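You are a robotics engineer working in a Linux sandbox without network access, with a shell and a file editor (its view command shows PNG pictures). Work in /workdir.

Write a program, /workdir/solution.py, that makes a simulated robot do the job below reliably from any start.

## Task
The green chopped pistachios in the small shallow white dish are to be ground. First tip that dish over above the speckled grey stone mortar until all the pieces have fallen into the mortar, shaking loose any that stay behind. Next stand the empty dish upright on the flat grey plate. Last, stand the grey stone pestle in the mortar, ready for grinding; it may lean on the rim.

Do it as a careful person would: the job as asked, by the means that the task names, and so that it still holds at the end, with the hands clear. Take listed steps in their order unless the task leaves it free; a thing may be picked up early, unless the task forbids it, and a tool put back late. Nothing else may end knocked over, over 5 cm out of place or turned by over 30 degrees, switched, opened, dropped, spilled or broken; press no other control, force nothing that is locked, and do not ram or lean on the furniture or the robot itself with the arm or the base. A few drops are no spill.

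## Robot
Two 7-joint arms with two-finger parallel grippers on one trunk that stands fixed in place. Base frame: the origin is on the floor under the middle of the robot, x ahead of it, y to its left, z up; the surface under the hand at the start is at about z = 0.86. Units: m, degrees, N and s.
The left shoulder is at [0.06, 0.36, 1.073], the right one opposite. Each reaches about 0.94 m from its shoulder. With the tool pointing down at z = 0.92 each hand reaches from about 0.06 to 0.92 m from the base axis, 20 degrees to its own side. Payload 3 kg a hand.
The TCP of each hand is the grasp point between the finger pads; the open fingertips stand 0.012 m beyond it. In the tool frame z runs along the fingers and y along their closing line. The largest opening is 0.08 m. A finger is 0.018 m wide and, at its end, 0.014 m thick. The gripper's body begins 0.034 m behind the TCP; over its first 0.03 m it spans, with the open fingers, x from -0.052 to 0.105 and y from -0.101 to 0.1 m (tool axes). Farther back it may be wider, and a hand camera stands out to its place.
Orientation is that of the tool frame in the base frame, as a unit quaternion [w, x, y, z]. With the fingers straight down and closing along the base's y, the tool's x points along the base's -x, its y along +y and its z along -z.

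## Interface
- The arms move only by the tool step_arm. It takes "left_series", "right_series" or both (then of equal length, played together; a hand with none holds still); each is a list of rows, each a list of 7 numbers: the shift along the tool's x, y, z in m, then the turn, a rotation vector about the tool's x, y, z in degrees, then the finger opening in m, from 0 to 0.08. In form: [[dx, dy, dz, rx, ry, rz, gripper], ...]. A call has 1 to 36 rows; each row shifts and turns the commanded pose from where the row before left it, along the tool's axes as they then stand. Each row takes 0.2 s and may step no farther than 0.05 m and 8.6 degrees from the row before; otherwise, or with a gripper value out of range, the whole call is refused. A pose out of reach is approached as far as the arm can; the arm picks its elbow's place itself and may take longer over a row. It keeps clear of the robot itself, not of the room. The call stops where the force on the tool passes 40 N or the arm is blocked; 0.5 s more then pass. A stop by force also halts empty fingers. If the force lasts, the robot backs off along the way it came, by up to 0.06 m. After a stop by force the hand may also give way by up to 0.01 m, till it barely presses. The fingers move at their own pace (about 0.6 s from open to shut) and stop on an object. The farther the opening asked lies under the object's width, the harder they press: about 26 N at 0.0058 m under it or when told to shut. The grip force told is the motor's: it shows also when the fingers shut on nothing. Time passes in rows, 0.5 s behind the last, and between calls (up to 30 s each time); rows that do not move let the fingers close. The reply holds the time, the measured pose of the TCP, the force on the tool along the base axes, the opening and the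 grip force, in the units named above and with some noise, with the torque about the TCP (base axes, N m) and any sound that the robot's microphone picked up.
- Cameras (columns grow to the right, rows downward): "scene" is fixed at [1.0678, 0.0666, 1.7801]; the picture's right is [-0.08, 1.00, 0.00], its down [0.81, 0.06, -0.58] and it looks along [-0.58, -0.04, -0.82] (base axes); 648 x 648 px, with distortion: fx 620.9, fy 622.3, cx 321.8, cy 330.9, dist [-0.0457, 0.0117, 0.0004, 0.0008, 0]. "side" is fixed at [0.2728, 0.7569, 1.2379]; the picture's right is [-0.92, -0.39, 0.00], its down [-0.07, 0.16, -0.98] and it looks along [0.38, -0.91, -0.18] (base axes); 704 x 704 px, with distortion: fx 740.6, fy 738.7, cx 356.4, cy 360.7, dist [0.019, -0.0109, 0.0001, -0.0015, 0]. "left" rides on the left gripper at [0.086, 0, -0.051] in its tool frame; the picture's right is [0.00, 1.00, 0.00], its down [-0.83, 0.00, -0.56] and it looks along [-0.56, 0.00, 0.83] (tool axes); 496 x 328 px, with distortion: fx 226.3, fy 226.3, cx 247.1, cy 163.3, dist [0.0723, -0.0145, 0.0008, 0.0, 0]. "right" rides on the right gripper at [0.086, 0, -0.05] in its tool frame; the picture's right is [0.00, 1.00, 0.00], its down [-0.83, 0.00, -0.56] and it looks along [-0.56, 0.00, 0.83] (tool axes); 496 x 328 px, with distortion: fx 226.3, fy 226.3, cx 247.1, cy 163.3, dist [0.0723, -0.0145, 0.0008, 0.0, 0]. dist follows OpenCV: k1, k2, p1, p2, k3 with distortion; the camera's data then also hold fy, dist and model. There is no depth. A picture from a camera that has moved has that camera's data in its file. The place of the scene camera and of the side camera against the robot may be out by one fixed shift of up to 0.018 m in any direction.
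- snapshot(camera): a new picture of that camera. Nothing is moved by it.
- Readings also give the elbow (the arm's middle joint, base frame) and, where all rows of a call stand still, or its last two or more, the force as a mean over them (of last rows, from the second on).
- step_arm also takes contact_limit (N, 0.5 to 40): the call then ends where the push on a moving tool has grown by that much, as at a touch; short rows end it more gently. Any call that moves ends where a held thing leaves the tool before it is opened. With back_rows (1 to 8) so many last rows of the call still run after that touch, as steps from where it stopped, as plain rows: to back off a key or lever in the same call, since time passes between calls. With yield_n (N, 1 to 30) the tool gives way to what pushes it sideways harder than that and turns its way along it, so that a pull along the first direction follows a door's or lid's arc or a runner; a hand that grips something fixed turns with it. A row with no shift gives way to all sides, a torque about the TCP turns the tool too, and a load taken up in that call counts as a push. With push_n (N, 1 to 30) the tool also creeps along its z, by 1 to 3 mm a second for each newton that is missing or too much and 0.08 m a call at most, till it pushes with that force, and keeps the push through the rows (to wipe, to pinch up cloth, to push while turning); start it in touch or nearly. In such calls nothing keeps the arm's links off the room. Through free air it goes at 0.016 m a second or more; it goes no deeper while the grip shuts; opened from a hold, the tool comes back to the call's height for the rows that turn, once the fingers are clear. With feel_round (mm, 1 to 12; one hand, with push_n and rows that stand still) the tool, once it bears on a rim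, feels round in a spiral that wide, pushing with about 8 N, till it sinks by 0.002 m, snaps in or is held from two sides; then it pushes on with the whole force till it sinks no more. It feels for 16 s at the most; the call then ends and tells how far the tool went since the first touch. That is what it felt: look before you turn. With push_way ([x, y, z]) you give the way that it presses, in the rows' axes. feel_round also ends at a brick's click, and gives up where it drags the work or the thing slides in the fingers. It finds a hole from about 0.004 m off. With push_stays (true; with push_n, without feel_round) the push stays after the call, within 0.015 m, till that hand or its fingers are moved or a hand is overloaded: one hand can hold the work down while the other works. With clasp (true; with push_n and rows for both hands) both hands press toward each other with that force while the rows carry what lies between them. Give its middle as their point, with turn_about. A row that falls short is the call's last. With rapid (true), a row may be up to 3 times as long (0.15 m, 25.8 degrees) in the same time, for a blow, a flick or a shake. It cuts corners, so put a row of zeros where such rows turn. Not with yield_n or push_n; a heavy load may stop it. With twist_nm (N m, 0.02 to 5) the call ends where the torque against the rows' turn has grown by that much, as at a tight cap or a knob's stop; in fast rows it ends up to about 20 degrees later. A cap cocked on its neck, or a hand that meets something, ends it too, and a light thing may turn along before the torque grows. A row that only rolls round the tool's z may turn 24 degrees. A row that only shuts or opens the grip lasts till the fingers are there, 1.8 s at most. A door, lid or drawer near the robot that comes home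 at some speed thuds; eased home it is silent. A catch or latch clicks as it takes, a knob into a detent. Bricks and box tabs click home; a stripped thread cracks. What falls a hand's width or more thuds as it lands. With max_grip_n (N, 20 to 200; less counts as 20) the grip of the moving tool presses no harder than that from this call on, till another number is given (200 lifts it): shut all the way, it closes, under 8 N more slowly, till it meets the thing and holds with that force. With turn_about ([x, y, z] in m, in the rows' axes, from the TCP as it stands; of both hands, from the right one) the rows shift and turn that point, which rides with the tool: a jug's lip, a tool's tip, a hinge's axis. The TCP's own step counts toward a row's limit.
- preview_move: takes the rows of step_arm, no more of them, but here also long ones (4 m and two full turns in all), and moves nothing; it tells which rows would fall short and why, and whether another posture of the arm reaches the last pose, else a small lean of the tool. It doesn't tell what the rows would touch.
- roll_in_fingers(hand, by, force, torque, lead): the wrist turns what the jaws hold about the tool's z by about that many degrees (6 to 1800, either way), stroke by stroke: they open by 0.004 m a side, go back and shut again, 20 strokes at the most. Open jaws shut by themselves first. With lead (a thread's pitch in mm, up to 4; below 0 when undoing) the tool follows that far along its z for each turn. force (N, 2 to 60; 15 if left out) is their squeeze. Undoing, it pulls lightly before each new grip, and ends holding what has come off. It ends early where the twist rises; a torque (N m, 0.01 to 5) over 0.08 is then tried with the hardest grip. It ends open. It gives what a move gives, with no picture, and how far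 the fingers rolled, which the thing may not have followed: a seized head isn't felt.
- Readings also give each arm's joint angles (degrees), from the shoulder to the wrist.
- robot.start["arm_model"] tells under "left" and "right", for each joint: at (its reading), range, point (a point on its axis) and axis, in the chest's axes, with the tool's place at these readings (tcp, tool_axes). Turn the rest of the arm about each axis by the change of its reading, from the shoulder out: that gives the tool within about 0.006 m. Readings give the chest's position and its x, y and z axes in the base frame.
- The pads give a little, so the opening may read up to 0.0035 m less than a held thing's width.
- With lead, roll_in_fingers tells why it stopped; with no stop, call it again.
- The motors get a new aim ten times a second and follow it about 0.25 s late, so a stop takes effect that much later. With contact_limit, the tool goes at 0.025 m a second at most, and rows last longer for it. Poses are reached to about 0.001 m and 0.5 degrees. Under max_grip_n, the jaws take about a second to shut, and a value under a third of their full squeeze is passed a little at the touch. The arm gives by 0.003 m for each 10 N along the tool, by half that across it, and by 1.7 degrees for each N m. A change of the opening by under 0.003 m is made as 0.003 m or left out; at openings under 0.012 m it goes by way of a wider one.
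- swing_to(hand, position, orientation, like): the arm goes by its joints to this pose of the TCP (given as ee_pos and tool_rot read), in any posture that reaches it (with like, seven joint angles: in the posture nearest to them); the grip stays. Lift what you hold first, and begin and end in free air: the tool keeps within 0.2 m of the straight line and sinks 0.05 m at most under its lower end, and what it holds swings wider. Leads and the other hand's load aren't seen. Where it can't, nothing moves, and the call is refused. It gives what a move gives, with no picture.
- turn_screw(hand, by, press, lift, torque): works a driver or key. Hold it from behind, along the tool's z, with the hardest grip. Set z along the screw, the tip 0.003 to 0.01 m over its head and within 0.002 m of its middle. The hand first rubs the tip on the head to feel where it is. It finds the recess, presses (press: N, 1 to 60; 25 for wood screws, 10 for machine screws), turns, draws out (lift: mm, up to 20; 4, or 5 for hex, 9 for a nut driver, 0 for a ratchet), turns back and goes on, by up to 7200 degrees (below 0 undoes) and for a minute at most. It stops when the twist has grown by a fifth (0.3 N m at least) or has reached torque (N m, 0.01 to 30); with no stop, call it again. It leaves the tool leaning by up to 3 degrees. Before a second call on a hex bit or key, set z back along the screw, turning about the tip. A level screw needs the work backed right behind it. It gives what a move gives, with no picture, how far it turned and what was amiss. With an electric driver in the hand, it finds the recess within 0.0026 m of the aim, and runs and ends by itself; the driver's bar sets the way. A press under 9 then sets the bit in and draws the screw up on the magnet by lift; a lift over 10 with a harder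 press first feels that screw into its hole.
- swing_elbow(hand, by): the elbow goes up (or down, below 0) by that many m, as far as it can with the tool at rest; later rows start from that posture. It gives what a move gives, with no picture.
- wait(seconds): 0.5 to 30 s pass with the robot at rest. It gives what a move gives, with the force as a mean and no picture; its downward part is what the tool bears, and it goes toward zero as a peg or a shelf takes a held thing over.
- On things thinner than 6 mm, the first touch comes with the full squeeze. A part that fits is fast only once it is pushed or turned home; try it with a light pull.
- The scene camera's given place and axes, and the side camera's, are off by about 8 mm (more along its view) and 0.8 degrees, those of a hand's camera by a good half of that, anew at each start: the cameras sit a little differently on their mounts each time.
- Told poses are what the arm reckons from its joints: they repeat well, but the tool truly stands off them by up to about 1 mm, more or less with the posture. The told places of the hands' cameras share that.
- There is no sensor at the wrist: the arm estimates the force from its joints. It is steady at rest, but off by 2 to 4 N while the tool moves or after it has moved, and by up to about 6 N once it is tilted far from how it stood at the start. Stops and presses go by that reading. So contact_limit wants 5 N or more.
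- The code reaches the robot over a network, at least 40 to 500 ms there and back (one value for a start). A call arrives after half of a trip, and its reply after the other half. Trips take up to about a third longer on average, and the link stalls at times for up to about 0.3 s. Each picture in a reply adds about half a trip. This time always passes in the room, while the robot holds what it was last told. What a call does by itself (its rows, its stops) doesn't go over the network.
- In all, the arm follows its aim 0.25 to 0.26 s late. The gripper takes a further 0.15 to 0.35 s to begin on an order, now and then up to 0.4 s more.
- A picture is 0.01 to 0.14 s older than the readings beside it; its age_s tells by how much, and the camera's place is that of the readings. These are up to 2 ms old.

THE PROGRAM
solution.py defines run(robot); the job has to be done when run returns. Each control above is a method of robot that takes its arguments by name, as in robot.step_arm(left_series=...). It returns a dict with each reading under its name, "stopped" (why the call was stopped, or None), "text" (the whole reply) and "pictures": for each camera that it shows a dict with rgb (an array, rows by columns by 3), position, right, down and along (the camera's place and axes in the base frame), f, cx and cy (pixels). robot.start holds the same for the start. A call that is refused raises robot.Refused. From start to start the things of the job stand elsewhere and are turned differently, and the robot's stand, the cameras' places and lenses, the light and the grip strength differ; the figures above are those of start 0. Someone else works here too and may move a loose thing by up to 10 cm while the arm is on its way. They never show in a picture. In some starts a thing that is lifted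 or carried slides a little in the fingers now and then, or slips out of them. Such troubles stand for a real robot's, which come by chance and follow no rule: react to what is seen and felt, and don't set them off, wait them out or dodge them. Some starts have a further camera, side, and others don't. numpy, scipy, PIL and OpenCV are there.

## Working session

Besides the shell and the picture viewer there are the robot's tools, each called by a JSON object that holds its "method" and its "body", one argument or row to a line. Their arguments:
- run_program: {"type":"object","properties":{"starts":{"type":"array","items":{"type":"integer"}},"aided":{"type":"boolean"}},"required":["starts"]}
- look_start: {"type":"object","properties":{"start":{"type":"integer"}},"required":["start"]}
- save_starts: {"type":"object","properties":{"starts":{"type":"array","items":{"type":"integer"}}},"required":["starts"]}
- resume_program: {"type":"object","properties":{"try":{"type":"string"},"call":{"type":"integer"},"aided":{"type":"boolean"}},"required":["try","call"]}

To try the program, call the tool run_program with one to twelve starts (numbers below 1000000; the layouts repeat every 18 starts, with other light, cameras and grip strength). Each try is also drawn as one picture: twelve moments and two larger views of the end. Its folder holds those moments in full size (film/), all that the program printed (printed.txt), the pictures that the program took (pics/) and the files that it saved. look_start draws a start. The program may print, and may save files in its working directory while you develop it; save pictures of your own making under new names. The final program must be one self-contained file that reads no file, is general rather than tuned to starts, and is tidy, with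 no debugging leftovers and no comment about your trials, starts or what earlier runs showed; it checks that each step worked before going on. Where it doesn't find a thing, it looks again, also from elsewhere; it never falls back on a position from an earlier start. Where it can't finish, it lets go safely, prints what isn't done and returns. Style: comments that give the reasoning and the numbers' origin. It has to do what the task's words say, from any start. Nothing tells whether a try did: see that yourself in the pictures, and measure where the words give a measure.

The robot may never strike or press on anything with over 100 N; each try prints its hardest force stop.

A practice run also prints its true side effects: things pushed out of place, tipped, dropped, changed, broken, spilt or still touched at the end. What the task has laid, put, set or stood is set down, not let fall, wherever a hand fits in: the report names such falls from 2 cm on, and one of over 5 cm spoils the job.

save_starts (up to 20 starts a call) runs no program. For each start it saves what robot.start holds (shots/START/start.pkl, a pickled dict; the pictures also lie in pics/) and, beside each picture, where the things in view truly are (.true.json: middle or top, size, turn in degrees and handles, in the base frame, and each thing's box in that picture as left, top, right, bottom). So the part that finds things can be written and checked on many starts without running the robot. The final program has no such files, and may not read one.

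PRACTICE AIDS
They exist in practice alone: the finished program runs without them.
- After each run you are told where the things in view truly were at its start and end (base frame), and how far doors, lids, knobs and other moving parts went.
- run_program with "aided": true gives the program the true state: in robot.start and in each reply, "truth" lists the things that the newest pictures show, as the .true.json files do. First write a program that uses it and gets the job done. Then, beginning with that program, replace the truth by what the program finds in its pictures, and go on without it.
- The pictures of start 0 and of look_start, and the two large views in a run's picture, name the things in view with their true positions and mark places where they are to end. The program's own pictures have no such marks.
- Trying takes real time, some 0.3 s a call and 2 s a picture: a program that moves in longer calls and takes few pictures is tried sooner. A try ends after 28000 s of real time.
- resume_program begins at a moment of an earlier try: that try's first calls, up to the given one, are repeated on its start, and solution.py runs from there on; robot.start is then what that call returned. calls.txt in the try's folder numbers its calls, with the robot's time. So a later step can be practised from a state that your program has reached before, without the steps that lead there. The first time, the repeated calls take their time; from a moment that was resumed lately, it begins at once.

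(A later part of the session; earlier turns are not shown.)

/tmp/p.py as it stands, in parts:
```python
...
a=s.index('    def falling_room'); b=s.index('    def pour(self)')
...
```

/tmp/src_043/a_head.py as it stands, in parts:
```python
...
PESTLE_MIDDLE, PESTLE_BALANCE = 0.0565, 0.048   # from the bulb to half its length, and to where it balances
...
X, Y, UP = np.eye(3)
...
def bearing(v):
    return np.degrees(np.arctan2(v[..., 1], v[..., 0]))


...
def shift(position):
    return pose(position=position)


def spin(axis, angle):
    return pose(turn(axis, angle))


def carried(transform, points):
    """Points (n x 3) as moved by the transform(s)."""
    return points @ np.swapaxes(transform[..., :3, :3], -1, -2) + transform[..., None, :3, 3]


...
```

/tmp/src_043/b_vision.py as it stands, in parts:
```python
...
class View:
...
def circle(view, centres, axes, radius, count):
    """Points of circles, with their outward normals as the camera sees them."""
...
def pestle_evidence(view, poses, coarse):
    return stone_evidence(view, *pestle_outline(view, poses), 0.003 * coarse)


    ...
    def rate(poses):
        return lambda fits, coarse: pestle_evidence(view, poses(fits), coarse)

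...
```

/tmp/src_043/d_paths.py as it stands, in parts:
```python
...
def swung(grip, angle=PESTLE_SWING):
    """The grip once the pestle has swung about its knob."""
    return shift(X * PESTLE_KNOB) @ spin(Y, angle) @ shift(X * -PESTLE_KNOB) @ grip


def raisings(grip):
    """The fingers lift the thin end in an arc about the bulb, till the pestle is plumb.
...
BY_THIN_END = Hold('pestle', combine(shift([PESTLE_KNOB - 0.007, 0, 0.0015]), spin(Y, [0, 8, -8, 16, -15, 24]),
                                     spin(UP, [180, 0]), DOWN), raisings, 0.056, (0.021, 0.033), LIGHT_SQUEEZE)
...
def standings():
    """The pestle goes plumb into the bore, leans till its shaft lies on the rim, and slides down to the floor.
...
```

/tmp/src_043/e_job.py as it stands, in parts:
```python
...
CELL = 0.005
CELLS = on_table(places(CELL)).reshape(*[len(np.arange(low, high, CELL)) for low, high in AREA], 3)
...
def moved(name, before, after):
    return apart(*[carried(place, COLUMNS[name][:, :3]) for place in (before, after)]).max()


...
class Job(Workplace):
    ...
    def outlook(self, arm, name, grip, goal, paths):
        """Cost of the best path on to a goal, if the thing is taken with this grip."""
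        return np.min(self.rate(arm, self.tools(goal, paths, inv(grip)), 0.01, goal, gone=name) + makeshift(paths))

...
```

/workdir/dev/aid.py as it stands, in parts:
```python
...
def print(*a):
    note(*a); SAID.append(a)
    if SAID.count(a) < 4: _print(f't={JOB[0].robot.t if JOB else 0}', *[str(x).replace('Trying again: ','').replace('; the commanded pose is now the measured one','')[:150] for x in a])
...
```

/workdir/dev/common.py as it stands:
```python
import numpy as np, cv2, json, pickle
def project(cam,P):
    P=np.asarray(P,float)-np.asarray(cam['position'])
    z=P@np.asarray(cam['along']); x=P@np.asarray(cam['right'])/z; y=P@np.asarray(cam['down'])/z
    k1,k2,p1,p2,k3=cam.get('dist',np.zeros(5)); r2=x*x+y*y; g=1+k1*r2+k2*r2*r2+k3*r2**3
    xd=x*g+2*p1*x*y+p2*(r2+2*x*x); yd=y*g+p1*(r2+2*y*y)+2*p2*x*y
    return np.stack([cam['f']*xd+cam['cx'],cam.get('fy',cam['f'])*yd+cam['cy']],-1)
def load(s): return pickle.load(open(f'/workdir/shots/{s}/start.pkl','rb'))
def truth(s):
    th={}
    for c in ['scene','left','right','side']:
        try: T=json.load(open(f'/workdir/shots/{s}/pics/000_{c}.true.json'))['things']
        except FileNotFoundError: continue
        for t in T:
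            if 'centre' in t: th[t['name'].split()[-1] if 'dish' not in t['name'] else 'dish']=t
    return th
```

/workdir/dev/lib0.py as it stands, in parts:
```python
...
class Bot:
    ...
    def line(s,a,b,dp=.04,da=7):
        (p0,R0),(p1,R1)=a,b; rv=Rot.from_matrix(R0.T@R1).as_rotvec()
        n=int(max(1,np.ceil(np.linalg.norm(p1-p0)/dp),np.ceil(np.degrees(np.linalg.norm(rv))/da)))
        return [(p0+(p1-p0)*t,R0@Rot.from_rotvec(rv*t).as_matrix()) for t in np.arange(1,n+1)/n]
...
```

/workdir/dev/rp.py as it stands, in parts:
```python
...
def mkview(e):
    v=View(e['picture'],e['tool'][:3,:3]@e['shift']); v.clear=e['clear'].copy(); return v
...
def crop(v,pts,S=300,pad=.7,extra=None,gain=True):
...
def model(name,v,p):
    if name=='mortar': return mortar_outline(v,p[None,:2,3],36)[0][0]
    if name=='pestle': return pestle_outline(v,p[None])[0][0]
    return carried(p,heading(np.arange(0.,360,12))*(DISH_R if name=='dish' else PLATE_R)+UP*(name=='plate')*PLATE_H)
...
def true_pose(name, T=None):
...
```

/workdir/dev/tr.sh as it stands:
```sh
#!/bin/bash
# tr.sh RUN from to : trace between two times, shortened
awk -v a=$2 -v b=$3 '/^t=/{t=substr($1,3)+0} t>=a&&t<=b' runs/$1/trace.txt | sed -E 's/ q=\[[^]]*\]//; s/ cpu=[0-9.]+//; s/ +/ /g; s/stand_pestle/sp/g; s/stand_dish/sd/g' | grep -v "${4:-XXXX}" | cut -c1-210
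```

{"method": "run_program", "body": {
  "starts": [0,6,15,16,17,56,83,92],
  "aided": true
}}

```text
start 0: the program ran to its end; ended at 181 s after 98 calls; force stops 0; side effects: none; picture: runs/043_start0/film.png
truly, at the start (base frame, m): dish of chopped pistachios middle [0.782, 0.055, 0.875], turned 9.0 degrees; mortar middle [0.546, 0.083, 0.905], turned 17.0 degrees; side plate middle [0.545, -0.225, 0.87], turned 159.0 degrees; pestle middle [0.776, 0.217, 0.879], turned 166.0 degrees; mortar top [0.546, 0.083, 0.884], turned 17.0 degrees
truly, at the end (base frame, m): dish of chopped pistachios middle [0.546, -0.223, 0.881], turned -118.0 degrees; mortar middle [0.546, 0.083, 0.905], turned 17.0 degrees; side plate middle [0.545, -0.225, 0.87], turned 159.0 degrees; pestle middle [0.581, 0.074, 0.956], turned 166.0 degrees; mortar top [0.546, 0.083, 0.884], turned 17.0 degrees
truly, parts that move: utensil drawer slides from 0 (shut) to 340 (open) mm: 0 at the start, 0 to 0 on the way, 0 at the end; kitchen scale tare button slides from 0 (shut) to 2 (open) mm: -0 at the start, -0 to -0 on the way, -0 at the end
t=175.3 The job is done.
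pestle lean 22 radial 36

start 6: the program ran to its end; ended at 203 s after 100 calls; force stops 0; side effects: none; picture: runs/043_start6/film.png
truly, at the start (base frame, m): dish of chopped pistachios middle [0.819, 0.074, 0.875], turned -20.0 degrees; mortar middle [0.638, 0.018, 0.905], turned 175.0 degrees; side plate middle [0.605, -0.3, 0.87], turned -173.0 degrees; pestle middle [0.876, 0.247, 0.879], turned -159.0 degrees; mortar top [0.638, 0.018, 0.884], turned 175.0 degrees
truly, at the end (base frame, m): dish of chopped pistachios middle [0.605, -0.301, 0.881], turned -50.0 degrees; mortar middle [0.638, 0.018, 0.905], turned 175.0 degrees; side plate middle [0.605, -0.3, 0.87], turned -173.0 degrees; pestle middle [0.67, 0.034, 0.956], turned -149.0 degrees; mortar top [0.638, 0.018, 0.884], turned 175.0 degrees
truly, parts that move: utensil drawer slides from 0 (shut) to 340 (open) mm: 0 at the start, 0 to 0 on the way, 0 at the end; kitchen scale tare button slides from 0 (shut) to 2 (open) mm: -0 at the start, -0 to -0 on the way, -0 at the end
t=196.4 The job is done.
pestle lean 22 radial 36

start 15: the program ran to its end; ended at 163 s after 111 calls; force stops 0; side effects: none; picture: runs/043_start15/film.png
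truly, at the start (base frame, m): dish of chopped pistachios middle [0.907, 0.287, 0.875], turned -47.0 degrees; mortar middle [0.787, 0.108, 0.905], turned 20.0 degrees; side plate middle [0.601, -0.173, 0.87], turned -136.0 degrees; pestle middle [0.597, 0.374, 0.879], turned 107.0 degrees; mortar top [0.787, 0.108, 0.884], turned 20.0 degrees
truly, at the end (base frame, m): dish of chopped pistachios middle [0.599, -0.175, 0.881], turned -109.0 degrees; mortar middle [0.787, 0.108, 0.905], turned 20.0 degrees; side plate middle [0.601, -0.173, 0.87], turned -136.0 degrees; pestle middle [0.783, 0.147, 0.955], turned -85.0 degrees
truly, parts that move: utensil drawer slides from 0 (shut) to 340 (open) mm: 0 at the start, 0 to 0 on the way, 0 at the end; kitchen scale tare button slides from 0 (shut) to 2 (open) mm: -0 at the start, -0 to -0 on the way, -0 at the end
t=83.9 the pestle is no longer where it was.
t=162.1 The job is done.
pestle lean 24 radial 39

start 16: the program ran to its end; ended at 216 s after 125 calls; force stops 0; side effects: none; picture: runs/043_start16/film.png
truly, at the start (base frame, m): dish of chopped pistachios middle [0.769, 0.018, 0.875], turned -91.0 degrees; mortar middle [0.608, 0.159, 0.905], turned -170.0 degrees; side plate middle [0.482, -0.375, 0.87], turned 76.0 degrees; pestle middle [0.722, 0.216, 0.879], turned 95.0 degrees; mortar top [0.608, 0.159, 0.884], turned -170.0 degrees; pinch bowl middle [0.813, -0.161, 0.881], turned -90.0 degrees; mixing bowl middle [0.85, -0.35, 0.919], turned -90.0 degrees
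truly, at the end (base frame, m): dish of chopped pistachios middle [0.481, -0.376, 0.881], turned 133.0 degrees; mortar middle [0.608, 0.159, 0.905], turned -170.0 degrees; side plate middle [0.482, -0.375, 0.87], turned 76.0 degrees; pestle middle [0.636, 0.187, 0.954], turned -136.0 degrees; mortar top [0.608, 0.159, 0.884], turned -170.0 degrees; pinch bowl middle [0.813, -0.161, 0.881], turned -90.0 degrees; mixing bowl middle [0.85, -0.35, 0.919], turned -90.0 degrees
truly, parts that move: utensil drawer slides from 0 (shut) to 340 (open) mm: 0 at the start, 0 to 0 on the way, 0 at the end; kitchen scale tare button slides from 0 (shut) to 2 (open) mm: -0 at the start, -0 to -0 on the way, -0 at the end
t=216.3 The job is done.
pestle lean 27 radial 40

start 17: the program ran to its end; ended at 188 s after 101 calls; force stops 0; side effects: none; picture: runs/043_start17/film.png
truly, at the start (base frame, m): dish of chopped pistachios middle [0.781, 0.105, 0.875], turned 132.0 degrees; mortar middle [0.605, 0.083, 0.905], turned -164.0 degrees; side plate middle [0.547, -0.174, 0.87], turned 100.0 degrees; pestle middle [0.784, 0.28, 0.879], turned 158.0 degrees; mortar top [0.605, 0.083, 0.884], turned -164.0 degrees
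truly, at the end (base frame, m): dish of chopped pistachios middle [0.544, -0.173, 0.881], turned -145.0 degrees; mortar middle [0.605, 0.083, 0.905], turned -164.0 degrees; side plate middle [0.547, -0.174, 0.87], turned 100.0 degrees; pestle middle [0.639, 0.074, 0.956], turned 165.0 degrees; mortar top [0.605, 0.083, 0.884], turned -164.0 degrees
truly, parts that move: utensil drawer slides from 0 (shut) to 340 (open) mm: 0 at the start, 0 to 0 on the way, 0 at the end; kitchen scale tare button slides from 0 (shut) to 2 (open) mm: -0 at the start, -0 to -0 on the way, -0 at the end
t=182.4 The job is done.
pestle lean 22 radial 35

start 56: the program ran to its end; ended at 155 s after 101 calls; force stops 0; side effects: none; picture: runs/043_start56/film.png
truly, at the start (base frame, m): dish of chopped pistachios middle [0.871, 0.272, 0.875], turned 4.0 degrees; mortar middle [0.602, 0.093, 0.905], turned 108.0 degrees; side plate middle [0.652, -0.226, 0.87], turned -101.0 degrees; pestle middle [0.581, 0.333, 0.879], turned -28.0 degrees; mortar top [0.602, 0.093, 0.884], turned 108.0 degrees
truly, at the end (base frame, m): dish of chopped pistachios middle [0.651, -0.225, 0.881], turned -40.0 degrees; mortar middle [0.602, 0.093, 0.905], turned 108.0 degrees; side plate middle [0.652, -0.226, 0.87], turned -101.0 degrees; pestle middle [0.571, 0.11, 0.956], turned -29.0 degrees; mortar top [0.602, 0.093, 0.884], turned 108.0 degrees
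truly, parts that move: kitchen scale tare button slides from 0 (shut) to 2 (open) mm: -0 at the start, -0 to -0 on the way, -0 at the end; utensil drawer slides from 0 (shut) to 340 (open) mm: 0 at the start, 0 to 0 on the way, 0 at the end
t=152.9 The job is done.
pestle lean 22 radial 35

start 83: the program crashed; ended at 368 s after 263 calls; force stops 0; side effects: pestle on the floor; picture: runs/043_start83/film.png
truly, at the start (base frame, m): dish of chopped pistachios middle [0.861, 0.221, 0.875], turned -135.0 degrees; mortar middle [0.686, 0.021, 0.905], turned 170.0 degrees; side plate middle [0.611, -0.3, 0.87], turned 88.0 degrees; pestle middle [0.692, 0.172, 0.879], turned 168.0 degrees; mortar top [0.686, 0.021, 0.884], turned 170.0 degrees; pinch bowl middle [0.863, -0.161, 0.881], turned -90.0 degrees
truly, at the end (base frame, m): dish of chopped pistachios middle [0.608, -0.299, 0.881], turned -175.0 degrees; mortar middle [0.686, 0.021, 0.905], turned 170.0 degrees; side plate middle [0.611, -0.3, 0.87], turned 88.0 degrees; pestle middle [0.715, 0.237, 0.017], turned -76.0 degrees; mortar top [0.686, 0.021, 0.884], turned 170.0 degrees; pinch bowl middle [0.863, -0.161, 0.881], turned -90.0 degrees
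truly, parts that move: kitchen scale tare button slides from 0 (shut) to 2 (open) mm: -0 at the start, -0 to -0 on the way, -0 at the end
t=101.1 the pestle is no longer where it was.
t=206.1 the left arm stopped: stopped in row 36 (left hand): the held thing left the tool.
t=219.5 the grip on the pestle reads 0.0382 m.
t=234.6 the grip on the pestle reads 0.0358 m.
t=249.9 the grip on the pestle reads 0.0358 m.
t=265.2 the grip on the pestle reads 0.0357 m.
t=280.4 the grip on the pestle reads 0.0378 m.
t=290.6 the pestle is no longer where it was.
t=313.0 the left arm stopped: stopped in row 32 (left hand): the held thing left the tool.
t=358.1 Giving up: the pestle cannot be found.
t=367.9 Not done: the pestle does not stand in the mortar.
solution.py:1661: RuntimeWarning: invalid value encountered in arccos
  if 'pestle' in TRUTH: _print('pestle lean', round(np.degrees(np.arccos(min((TRUTH['pestle']['centre'][2] - .9035) / .0565, 1)))), 'radial', round(1000 * apart(TRUTH['pestle']['centre'], TRUTH['mortar']['centre'])))
Traceback (most recent call last):
  File "solution.py", line 1661, in run
    if 'pestle' in TRUTH: _print('pestle lean', round(np.degrees(np.arccos(min((TRUTH['pestle']['centre'][2] - .9035) / .0565, 1)))), 'radial', round(1000 * apart(TRUTH['pestle']['centre'], TRUTH['mortar']['centre'])))
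                                                ~~~~~^^^^^^^^^^^^^^^^^^^^^^^^^^^^^^^^^^^^^^^^^^^^^^^^^^^^^^^^^^^^^^^^^^^^^^^^^^^^^^^
ValueError: cannot convert float NaN to integer

start 92: the program ran to its end; ended at 166 s after 127 calls; force stops 0; side effects: none; picture: runs/043_start92/film.png
truly, at the start (base frame, m): dish of chopped pistachios middle [0.871, 0.272, 0.875], turned 4.0 degrees; mortar middle [0.602, 0.093, 0.905], turned 108.0 degrees; side plate middle [0.652, -0.226, 0.87], turned -101.0 degrees; pestle middle [0.581, 0.333, 0.879], turned -28.0 degrees; mortar top [0.602, 0.093, 0.884], turned 108.0 degrees
truly, at the end (base frame, m): dish of chopped pistachios middle [0.653, -0.223, 0.881], turned -102.0 degrees; mortar middle [0.602, 0.093, 0.905], turned 108.0 degrees; side plate middle [0.652, -0.226, 0.87], turned -101.0 degrees; pestle middle [0.571, 0.111, 0.957], turned -29.0 degrees; mortar top [0.602, 0.093, 0.884], turned 108.0 degrees
truly, parts that move: kitchen scale tare button slides from 0 (shut) to 2 (open) mm: -0 at the start, -0 to -0 on the way, -0 at the end; utensil drawer slides from 0 (shut) to 340 (open) mm: 0 at the start, 0 to 0 on the way, 0 at the end
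t=30.0 the left arm stopped: stopped in row 4 (left hand): the held thing left the tool.
t=166.3 The job is done.
pestle lean 19 radial 36
```

View /workdir/runs/043_start83/film.png

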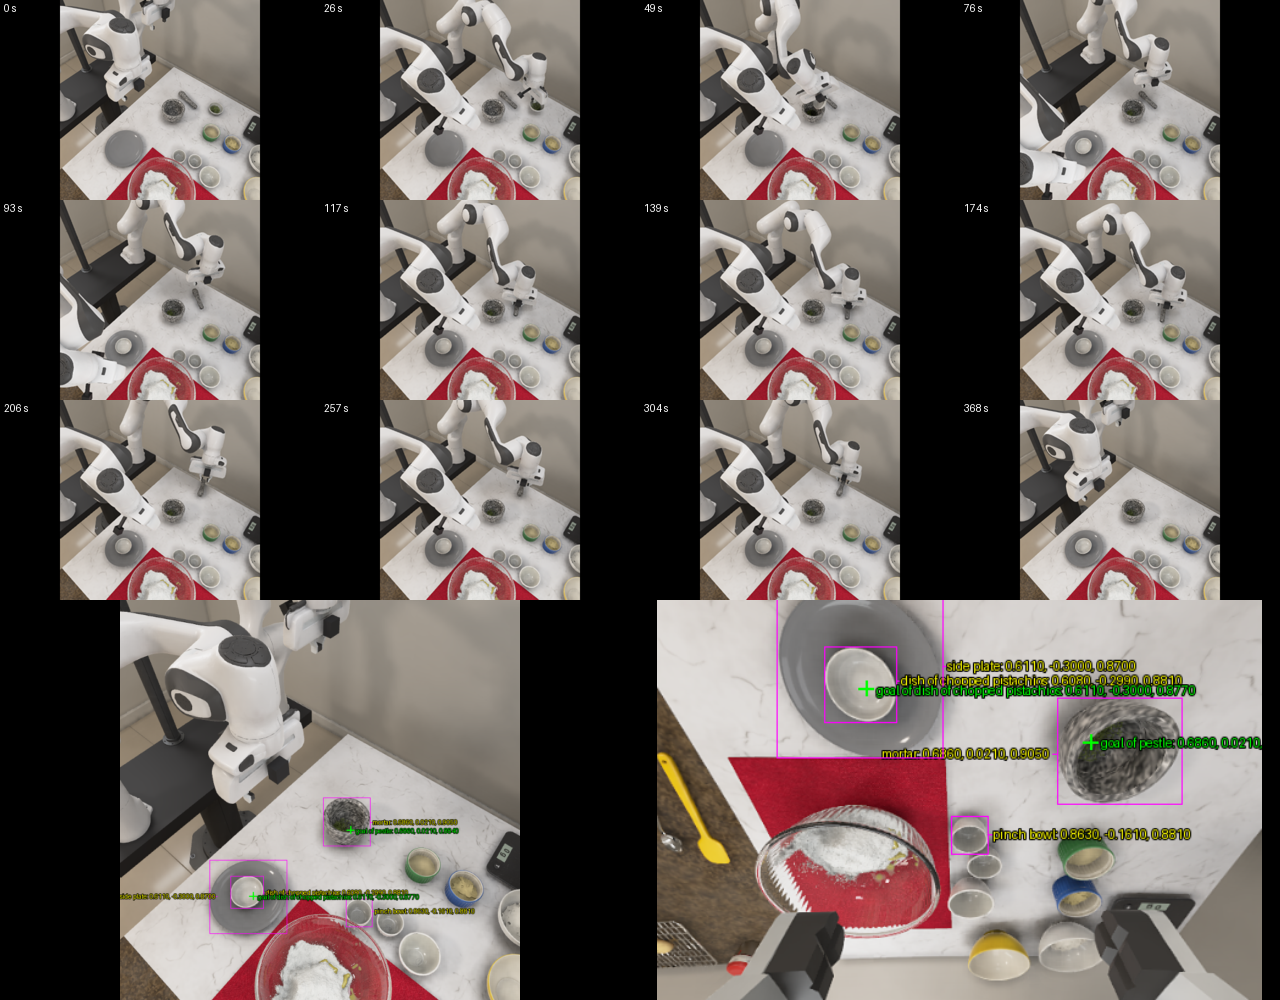

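```bash
cd /workdir; sed -i "s/np.arccos(min((TRUTH\['pestle'\]\['centre'\]\[2\] - .9035) \/ .0565, 1))/np.arccos(np.clip((TRUTH['pestle']['centre'][2] - .9035) \/ .0565, -1, 1))/" dev/aid.py; dev/tr.sh 043_start83 90 325 "preview" | grep -v "grip<take\|release<\|recover n\|stand_by" | sed 's/ F=\[[^]]*\]//' | cut -c1-150 | awk 'NR<62 || NR>95'
```

```text
slide gain 3: cost 20.2 -> 0.7 edge 0.090 -> 0.097
 find pestle #21 left q=1.39 err=[-0.4 -0.5 -1.9] p=[0.692 0.256 0.88 ]
no slide: cost 4.5 edge 0.043
t=97.9 l set_out<take<sp n=10 p=[0.7849, 0.1799, 1.0103] w=0.0665 G=0.1 
 find pestle #23 left q=1.40 err=[ 1.1 0.5 -1.9] p=[0.693 0.257 0.88 ]
t=101.1 l take<sp n=5 p=[0.783, 0.1835, 0.9157] w=0.0565 G=0.1 
 find pestle #24 left q=1.08 err=[-0.9 -2.4 -1.9] p=[0.717 0.205 0.88 ]
Trying again: the pestle is no longer where it was.
t=108.6 l set_out<take<slide_pestle<slide_pestle<sp n=11 p=[0.758, 0.1704, 1.0163] w=0.0716 G=0.1 
 find pestle #25 left q=1.41 err=[ 0.5 1.1 -1.9] p=[0.719 0.209 0.88 ]
t=111.6 l take<slide_pestle<slide_pestle<sp n=5 p=[0.7582, 0.1773, 0.9226] w=0.0665 G=0.0 
 find pestle #26 left q=1.25 err=[-1. 3.1 -1.9] p=[0.718 0.211 0.88 ]
t=112.7 l take<slide_pestle<slide_pestle<sp n=1 p=[0.7562, 0.1791, 0.9222] w=0.0665 G=0.1 
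t=114.9 l take<slide_pestle<slide_pestle<sp n=7 p=[0.7557, 0.1806, 0.8831] w=0.0665 G=0.1 
t=120.2 l take<slide_pestle<slide_pestle<sp n=14 p=[0.8213, 0.2047, 0.8831] w=0.0298 G=37.2 held err=[ 2.7 1.4 -1.2] tilt=1 
slide gain 3: cost 20.3 -> 3.9 edge 0.094 -> 0.062
 find pestle #27 left q=1.42 err=[-1.9 -1.1 -1.9] p=[0.799 0.248 0.88 ]
no slide: cost 7.2 edge 0.026
t=131.6 l set_out<take<slide_pestle<slide_pestle<sp n=11 p=[0.8037, 0.19, 1.0157] w=0.0658 G=0.2 
 find pestle #29 left q=1.43 err=[-1.4 -0.5 -1.9] p=[0.799 0.248 0.88 ]
t=134.2 l take<slide_pestle<slide_pestle<sp n=5 p=[0.8159, 0.2009, 0.923] w=0.0658 G=0.1 
 find pestle #30 left q=1.17 err=[-5.4 2.5 -1.9] p=[0.794 0.251 0.88 ]
t=135.3 l take<slide_pestle<slide_pestle<sp n=1 p=[0.8121, 0.2036, 0.9221] w=0.0658 G=0.0 
t=137.5 l take<slide_pestle<slide_pestle<sp n=7 p=[0.8163, 0.208, 0.8828] w=0.0658 G=0.0 
t=142.3 l take<slide_pestle<slide_pestle<sp n=14 p=[0.7472, 0.2108, 0.8832] w=0.031 G=37.5 held err=[-3. 3.4 -2.1] tilt=2 
slide gain -inf: cost 7.2 -> 6.8 edge 0.026 -> 0.022
 find pestle #31 left q=1.41 err=[-1.5 0.5 -1.9] p=[0.728 0.251 0.88 ]
t=151.4 l set_out<take<slide_pestle<slide_pestle<sp n=10 p=[0.7517, 0.2027, 1.0177] w=0.0661 G=0.1 
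 find pestle #33 left q=1.43 err=[-1. 0. -1.9] p=[0.729 0.251 0.88 ]
t=154.0 l take<slide_pestle<slide_pestle<sp n=5 p=[0.7509, 0.2062, 0.9232] w=0.0661 G=0.0 
 find pestle #34 left q=1.38 err=[ 0.5 0.6 -1.9] p=[0.731 0.252 0.88 ]
t=155.1 l take<slide_pestle<slide_pestle<sp n=1 p=[0.7514, 0.2068, 0.9229] w=0.0661 G=0.0 
t=157.3 l take<slide_pestle<slide_pestle<sp n=7 p=[0.7508, 0.2087, 0.883] w=0.0661 G=0.1 
t=161.8 l take<slide_pestle<slide_pestle<sp n=14 p=[0.8086, 0.1685, 0.8833] w=0.0297 G=37.1 held err=[ 0.1 -2. -1. ] tilt=0 
slide gain -inf: cost 6.8 -> 6.9 edge 0.023 -> 0.061
 find pestle #35 left q=1.37 err=[-1.9 0.5 -1.9] p=[0.784 0.214 0.88 ]
t=171.3 l set_out<take<slide_pestle<slide_pestle<sp n=11 p=[0.8079, 0.1651, 1.0177] w=0.0657 G=0.0 
 find pestle #37 left q=1.40 err=[-0.4 -0.4 -1.9] p=[0.787 0.214 0.88 ]
t=173.9 l take<slide_pestle<slide_pestle<sp n=5 p=[0.8079, 0.168, 0.9236] w=0.0657 G=0.1 
 find pestle #38 left q=1.33 err=[ 0. 1.1 -1.9] p=[0.788 0.216 0.88 ]
t=175.0 l take<slide_pestle<slide_pestle<sp n=1 p=[0.8087, 0.1689, 0.9232] w=0.0657 G=0.1 
t=177.2 l take<slide_pestle<slide_pestle<sp n=7 p=[0.808, 0.171, 0.8827] w=0.0657 G=0.0 
t=182.0 l take<slide_pestle<slide_pestle<sp n=14 p=[0.7515, 0.2115, 0.8834] w=0.0301 G=36.9 held err=[-1.1 1. -2. ] tilt=0 
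slide gain -inf: cost 6.3 -> 7.1 edge 0.060 -> 0.018
 find pestle #39 left q=1.42 err=[-2.1 -1. -1.9] p=[0.729 0.253 0.88 ]
t=189.8 l set_out<take<sp n=10 p=[0.7811, 0.1438, 1.011] w=0.0661 G=0.1 
 find pestle #41 left q=1.40 err=[-4.1 1.1 -1.9] p=[0.728 0.255 0.88 ]
t=192.8 l take<sp n=5 p=[0.7777, 0.1492, 0.9167] w=0.0563 G=0.0 
 find pestle #42 left q=1.35 err=[-3.1 1.1 -1.9] p=[0.731 0.256 0.88 ]
t=193.8 l take<sp n=1 p=[0.7759, 0.1492, 0.9161] w=0.0563 G=0.1 
t=196.0 l take<sp n=7 p=[0.7755, 0.1502, 0.8761] w=0.0563 G=0.0 
t=206.1 l take<sp n=36 p=[0.7303, 0.257, 1.0194] w=0.0223 G=0.1 held err=[ 23.6 -60.7 80.6] tilt=174 stopped in row 36 (left hand): the held thing lef
Trying again: the left arm stopped: stopped in row 36 (left hand): the held thing left the tool; the commanded pose is now the measured one.
 find pestle #43 left q=1.05 err=[-1.4 -6.4 3.1] p=[0.686 0.36 0.88 ]
t=210.5 l set_out<take<sp n=11 p=[0.7402, 0.2317, 1.0084] w=0.0 G=2.7 
 find pestle #45 left q=1.41 err=[ 0.6 -0.4 3.1] p=[0.693 0.368 0.88 ]
t=213.8 l take<sp n=5 p=[0.729, 0.2512, 0.9159] w=0.0555 G=0.0 
 find pestle #46 left q=1.13 err=[-2.4 -4.8 3.1] p=[0.683 0.361 0.88 ]
t=215.3 l take<sp n=3 p=[0.7336, 0.2498, 0.9152] w=0.0555 G=0.1 
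t=217.5 l take<sp n=7 p=[0.7308, 0.2565, 0.8766] w=0.0555 G=0.0 
Trying again: the grip on the pestle reads 0.0382 m.
 find pestle #65 left q=1.38 err=[-2.6 -1.7 3.1] p=[0.683 0.365 0.88 ]
t=290.6 l take<sp n=5 p=[0.7247, 0.2493, 0.9155] w=0.0558 G=0.1 
 find pestle #66 left q=1.40 err=[ 1.9 -0.2 3.1] p=[0.721 0.259 0.88 ]
Trying again: the pestle is no longer where it was.
t=297.0 l set_out<take<sp n=11 p=[0.6914, 0.3752, 1.0119] w=0.0708 G=0.1 
 find pestle #67 left q=1.15 err=[-1.6 0.3 3.1] p=[0.72 0.26 0.88]
t=300.3 l take<sp n=5 p=[0.6858, 0.3711, 0.9174] w=0.0558 G=0.0 
 find pestle #68 left q=1.29 err=[-3.6 5.2 3.1] p=[0.718 0.265 0.88 ]
t=301.5 l take<sp n=1 p=[0.6834, 0.3757, 0.9165] w=0.0558 G=0.1 
t=303.7 l take<sp n=7 p=[0.6837, 0.3739, 0.8768] w=0.0558 G=0.1 
t=313.0 l take<sp n=36 p=[0.7129, 0.2843, 1.0114] w=0.0138 G=0.0 held err=[ 31.1 -111.4 877.9] tilt=96 stopped in row 32 (left hand): the held thing l
Trying again: the left arm stopped: stopped in row 32 (left hand): the held thing left the tool; the commanded pose is now the measured one.
 find pestle #69 left q=0.37 err=[ 92. 142.5 919. ] p=[0.807 0.379 0.88 ]
 find pestle #70 right q=0.00 err=[1.000e-01 4.090e+01 8.601e+02] p=[0.733 0.224 0.88 ]
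 find pestle #69 left q=0.03 err=[ 254. -152. 919.] p=[0.969 0.085 0.88 ]
 find pestle #70 right q=0.78 err=[360.5 -18.5 860.1] p=[1.062 0.164 0.88 ]
t=322.6 r set_out<locate n=10 p=[0.6329, 0.137, 1.1366] w=0.08 G=0.0 
 find pestle #71 right q=0.07 err=[-150.9 -100.5 860.1] p=[0.601 0.179 0.88 ]
 find pestle #71 right q=0.48 err=[365.5 -16. 860.1] p=[1.068 0.166 0.88 ]
```

```bash
cd /workdir; export OMP_NUM_THREADS=1; dev/tr.sh 043_start83 120 190 | grep -i "preview\|slide" | grep -v "take<\|release" | cut -c1-200; cat > dev/e8.py <<'E'
exec(open('dev/rp.py').read())
r='runs/043_start83'; L=pickle.load(open(r+'/log.pkl','rb')); low,tall,inland=pickle.load(open(r+'/maps.pkl','rb'))
class R: start=load(11)
j=Job(R); j.low_clutter,j.tall_clutter,j.inland=low,tall,inland
np.set_printoptions(precision=1,suppress=True,linewidth=150)
for i in (21,27,31,35,39):
    c=L[i]['calls'][0]; j.at=dict(c[3]['at']); j.at['pestle']=c[4][0]; a=j.arms[0]
    print(i,round(bearing(c[4][0][:3,0])),j.rate(a,j.at['pestle']@np.concatenate([raisings(g) for g in BY_THIN_END.grips]),.056,'pestle'))
print(np.array([[j.outlook(a,'pestle',swung(g),'mortar',standings()) for g in BY_THIN_END.grips] for a in j.arms]))
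im=np.zeros(low.shape+(3,),np.uint8); im[inland>0]=90; im[inland>.08]=140; im[low==0]=(200,60,60); im=cv2.resize(im,None,fx=3,fy=3,interpolation=0)
px=lambda p:tuple(int(x) for x in ((p[:2]-CELLS[0,0,:2])/CELL*3)[::-1])
last=None
for e in L:
    if 'pestle' in e['truth']:
        p=true_pose('pestle',e['truth'])
        if p[2,0]<.3 and (last is None or moved('pestle',p,last)>.02):
            last=p; a,b=carried(p,np.outer([0,.13],X)); cv2.line(im,px(a),px(b),(255,255,0),2); cv2.circle(im,px(a),8,(255,255,0),-1)
for n,rad in(('mortar',.065),('plate',.1)): cv2.circle(im,px(np.array(L[0]['truth'][n]['centre'])),int(rad/CELL*3),(0,0,255),2)
ims=[]
for i in (45,46,67):
    e=L[i]; v=mkview(e); c=e['calls'][0]; ims.append(crop(v,model('pestle',v,c[4][0]),S=im.shape[0],pad=.8))
    T=true_pose('pestle',e['truth']); P=c[4][0]; F=P@shift(X*2*PESTLE_MIDDLE)@spin(UP,180); print(i,pestle_evidence(v,np.array([P,T]),1/8)*100)
cv2.imwrite('pics/a.png',np.hstack([im]+ims[:2])[...,::-1])
E
python3 dev/e8.py
```

```text
slide gain 3: cost 20.3 -> 3.9 edge 0.094 -> 0.062
no slide: cost 7.2 edge 0.026
slide gain -inf: cost 7.2 -> 6.8 edge 0.026 -> 0.022
slide gain -inf: cost 6.8 -> 6.9 edge 0.023 -> 0.061
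slide gain -inf: cost 6.3 -> 7.1 edge 0.060 -> 0.018
21 -39 [inf 1.6 inf inf inf inf inf inf inf inf inf inf]
27 -64 [inf inf inf inf inf inf inf inf inf inf inf inf]
31 -64 [inf inf inf inf inf inf inf inf inf inf inf inf]
35 -64 [inf inf inf inf inf inf inf inf inf inf inf inf]
39 -64 [inf 2.5 inf inf inf inf inf inf inf inf inf inf]
[[1.  1.1 1.1 1.1 1.  1.  1.1 1.1 1.  1.  1.1 1.1]
 [1.1 1.1 1.1 1.1 1.1 1.1 1.1 1.1 1.  1.1 1.1 1.1]]
45 [76.7 62.7]
46 [67.4 47.1]
67 [132.5 113.2]
```

View /workdir/pics/a.png

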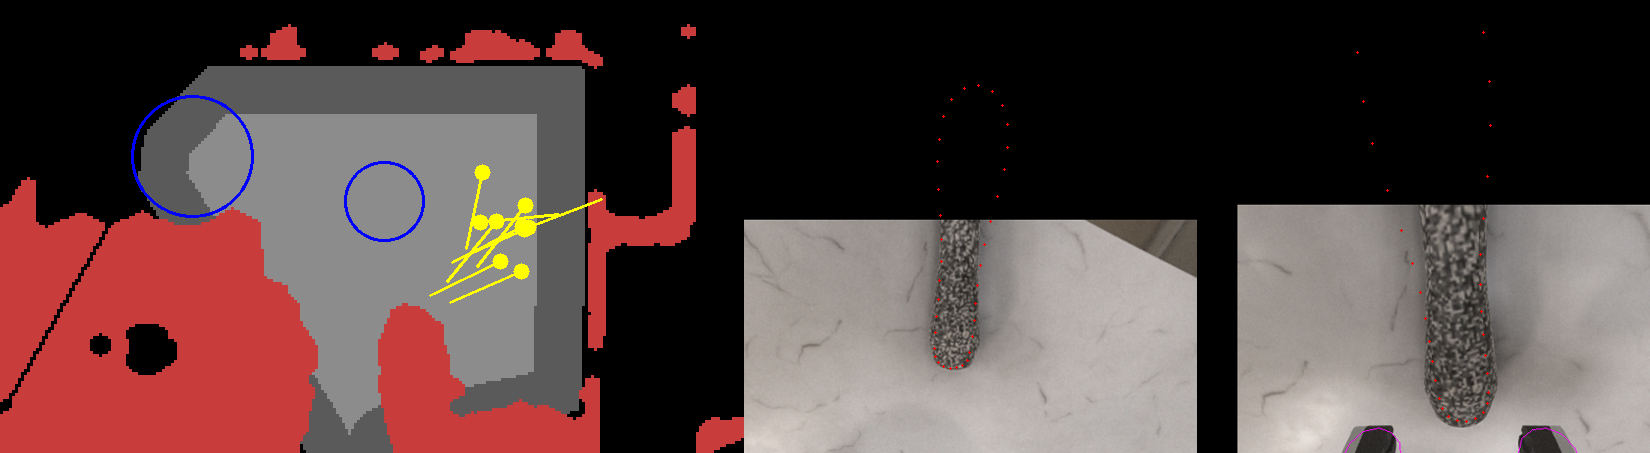

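```bash
cd /workdir; ls; wc -l src/*; cat build.sh
```

```text
build.sh
crops.py
dev
pics
runs
shots
solution.py
src
start0
summ.py
  160 src/a_head.py
  424 src/b_vision.py
  206 src/c_arm.py
  127 src/d_paths.py
  636 src/e_job.py
 1553 total
#!/bin/bash
# build.sh final | log | truth
cd /workdir; cat src/*.py > solution.py
[ "$1" = log ] && sed "s/USE_TRUTH_FLAG/False/; s/DROP_FLAG/${DROP:-0}/g" dev/aid.py >> solution.py
[ "$1" = truth ] && sed "s/USE_TRUTH_FLAG/True/; s/DROP_FLAG/${DROP:-0}/g" dev/aid.py >> solution.py
python3 -c "import ast;ast.parse(open('solution.py').read())"; wc -l solution.py
```

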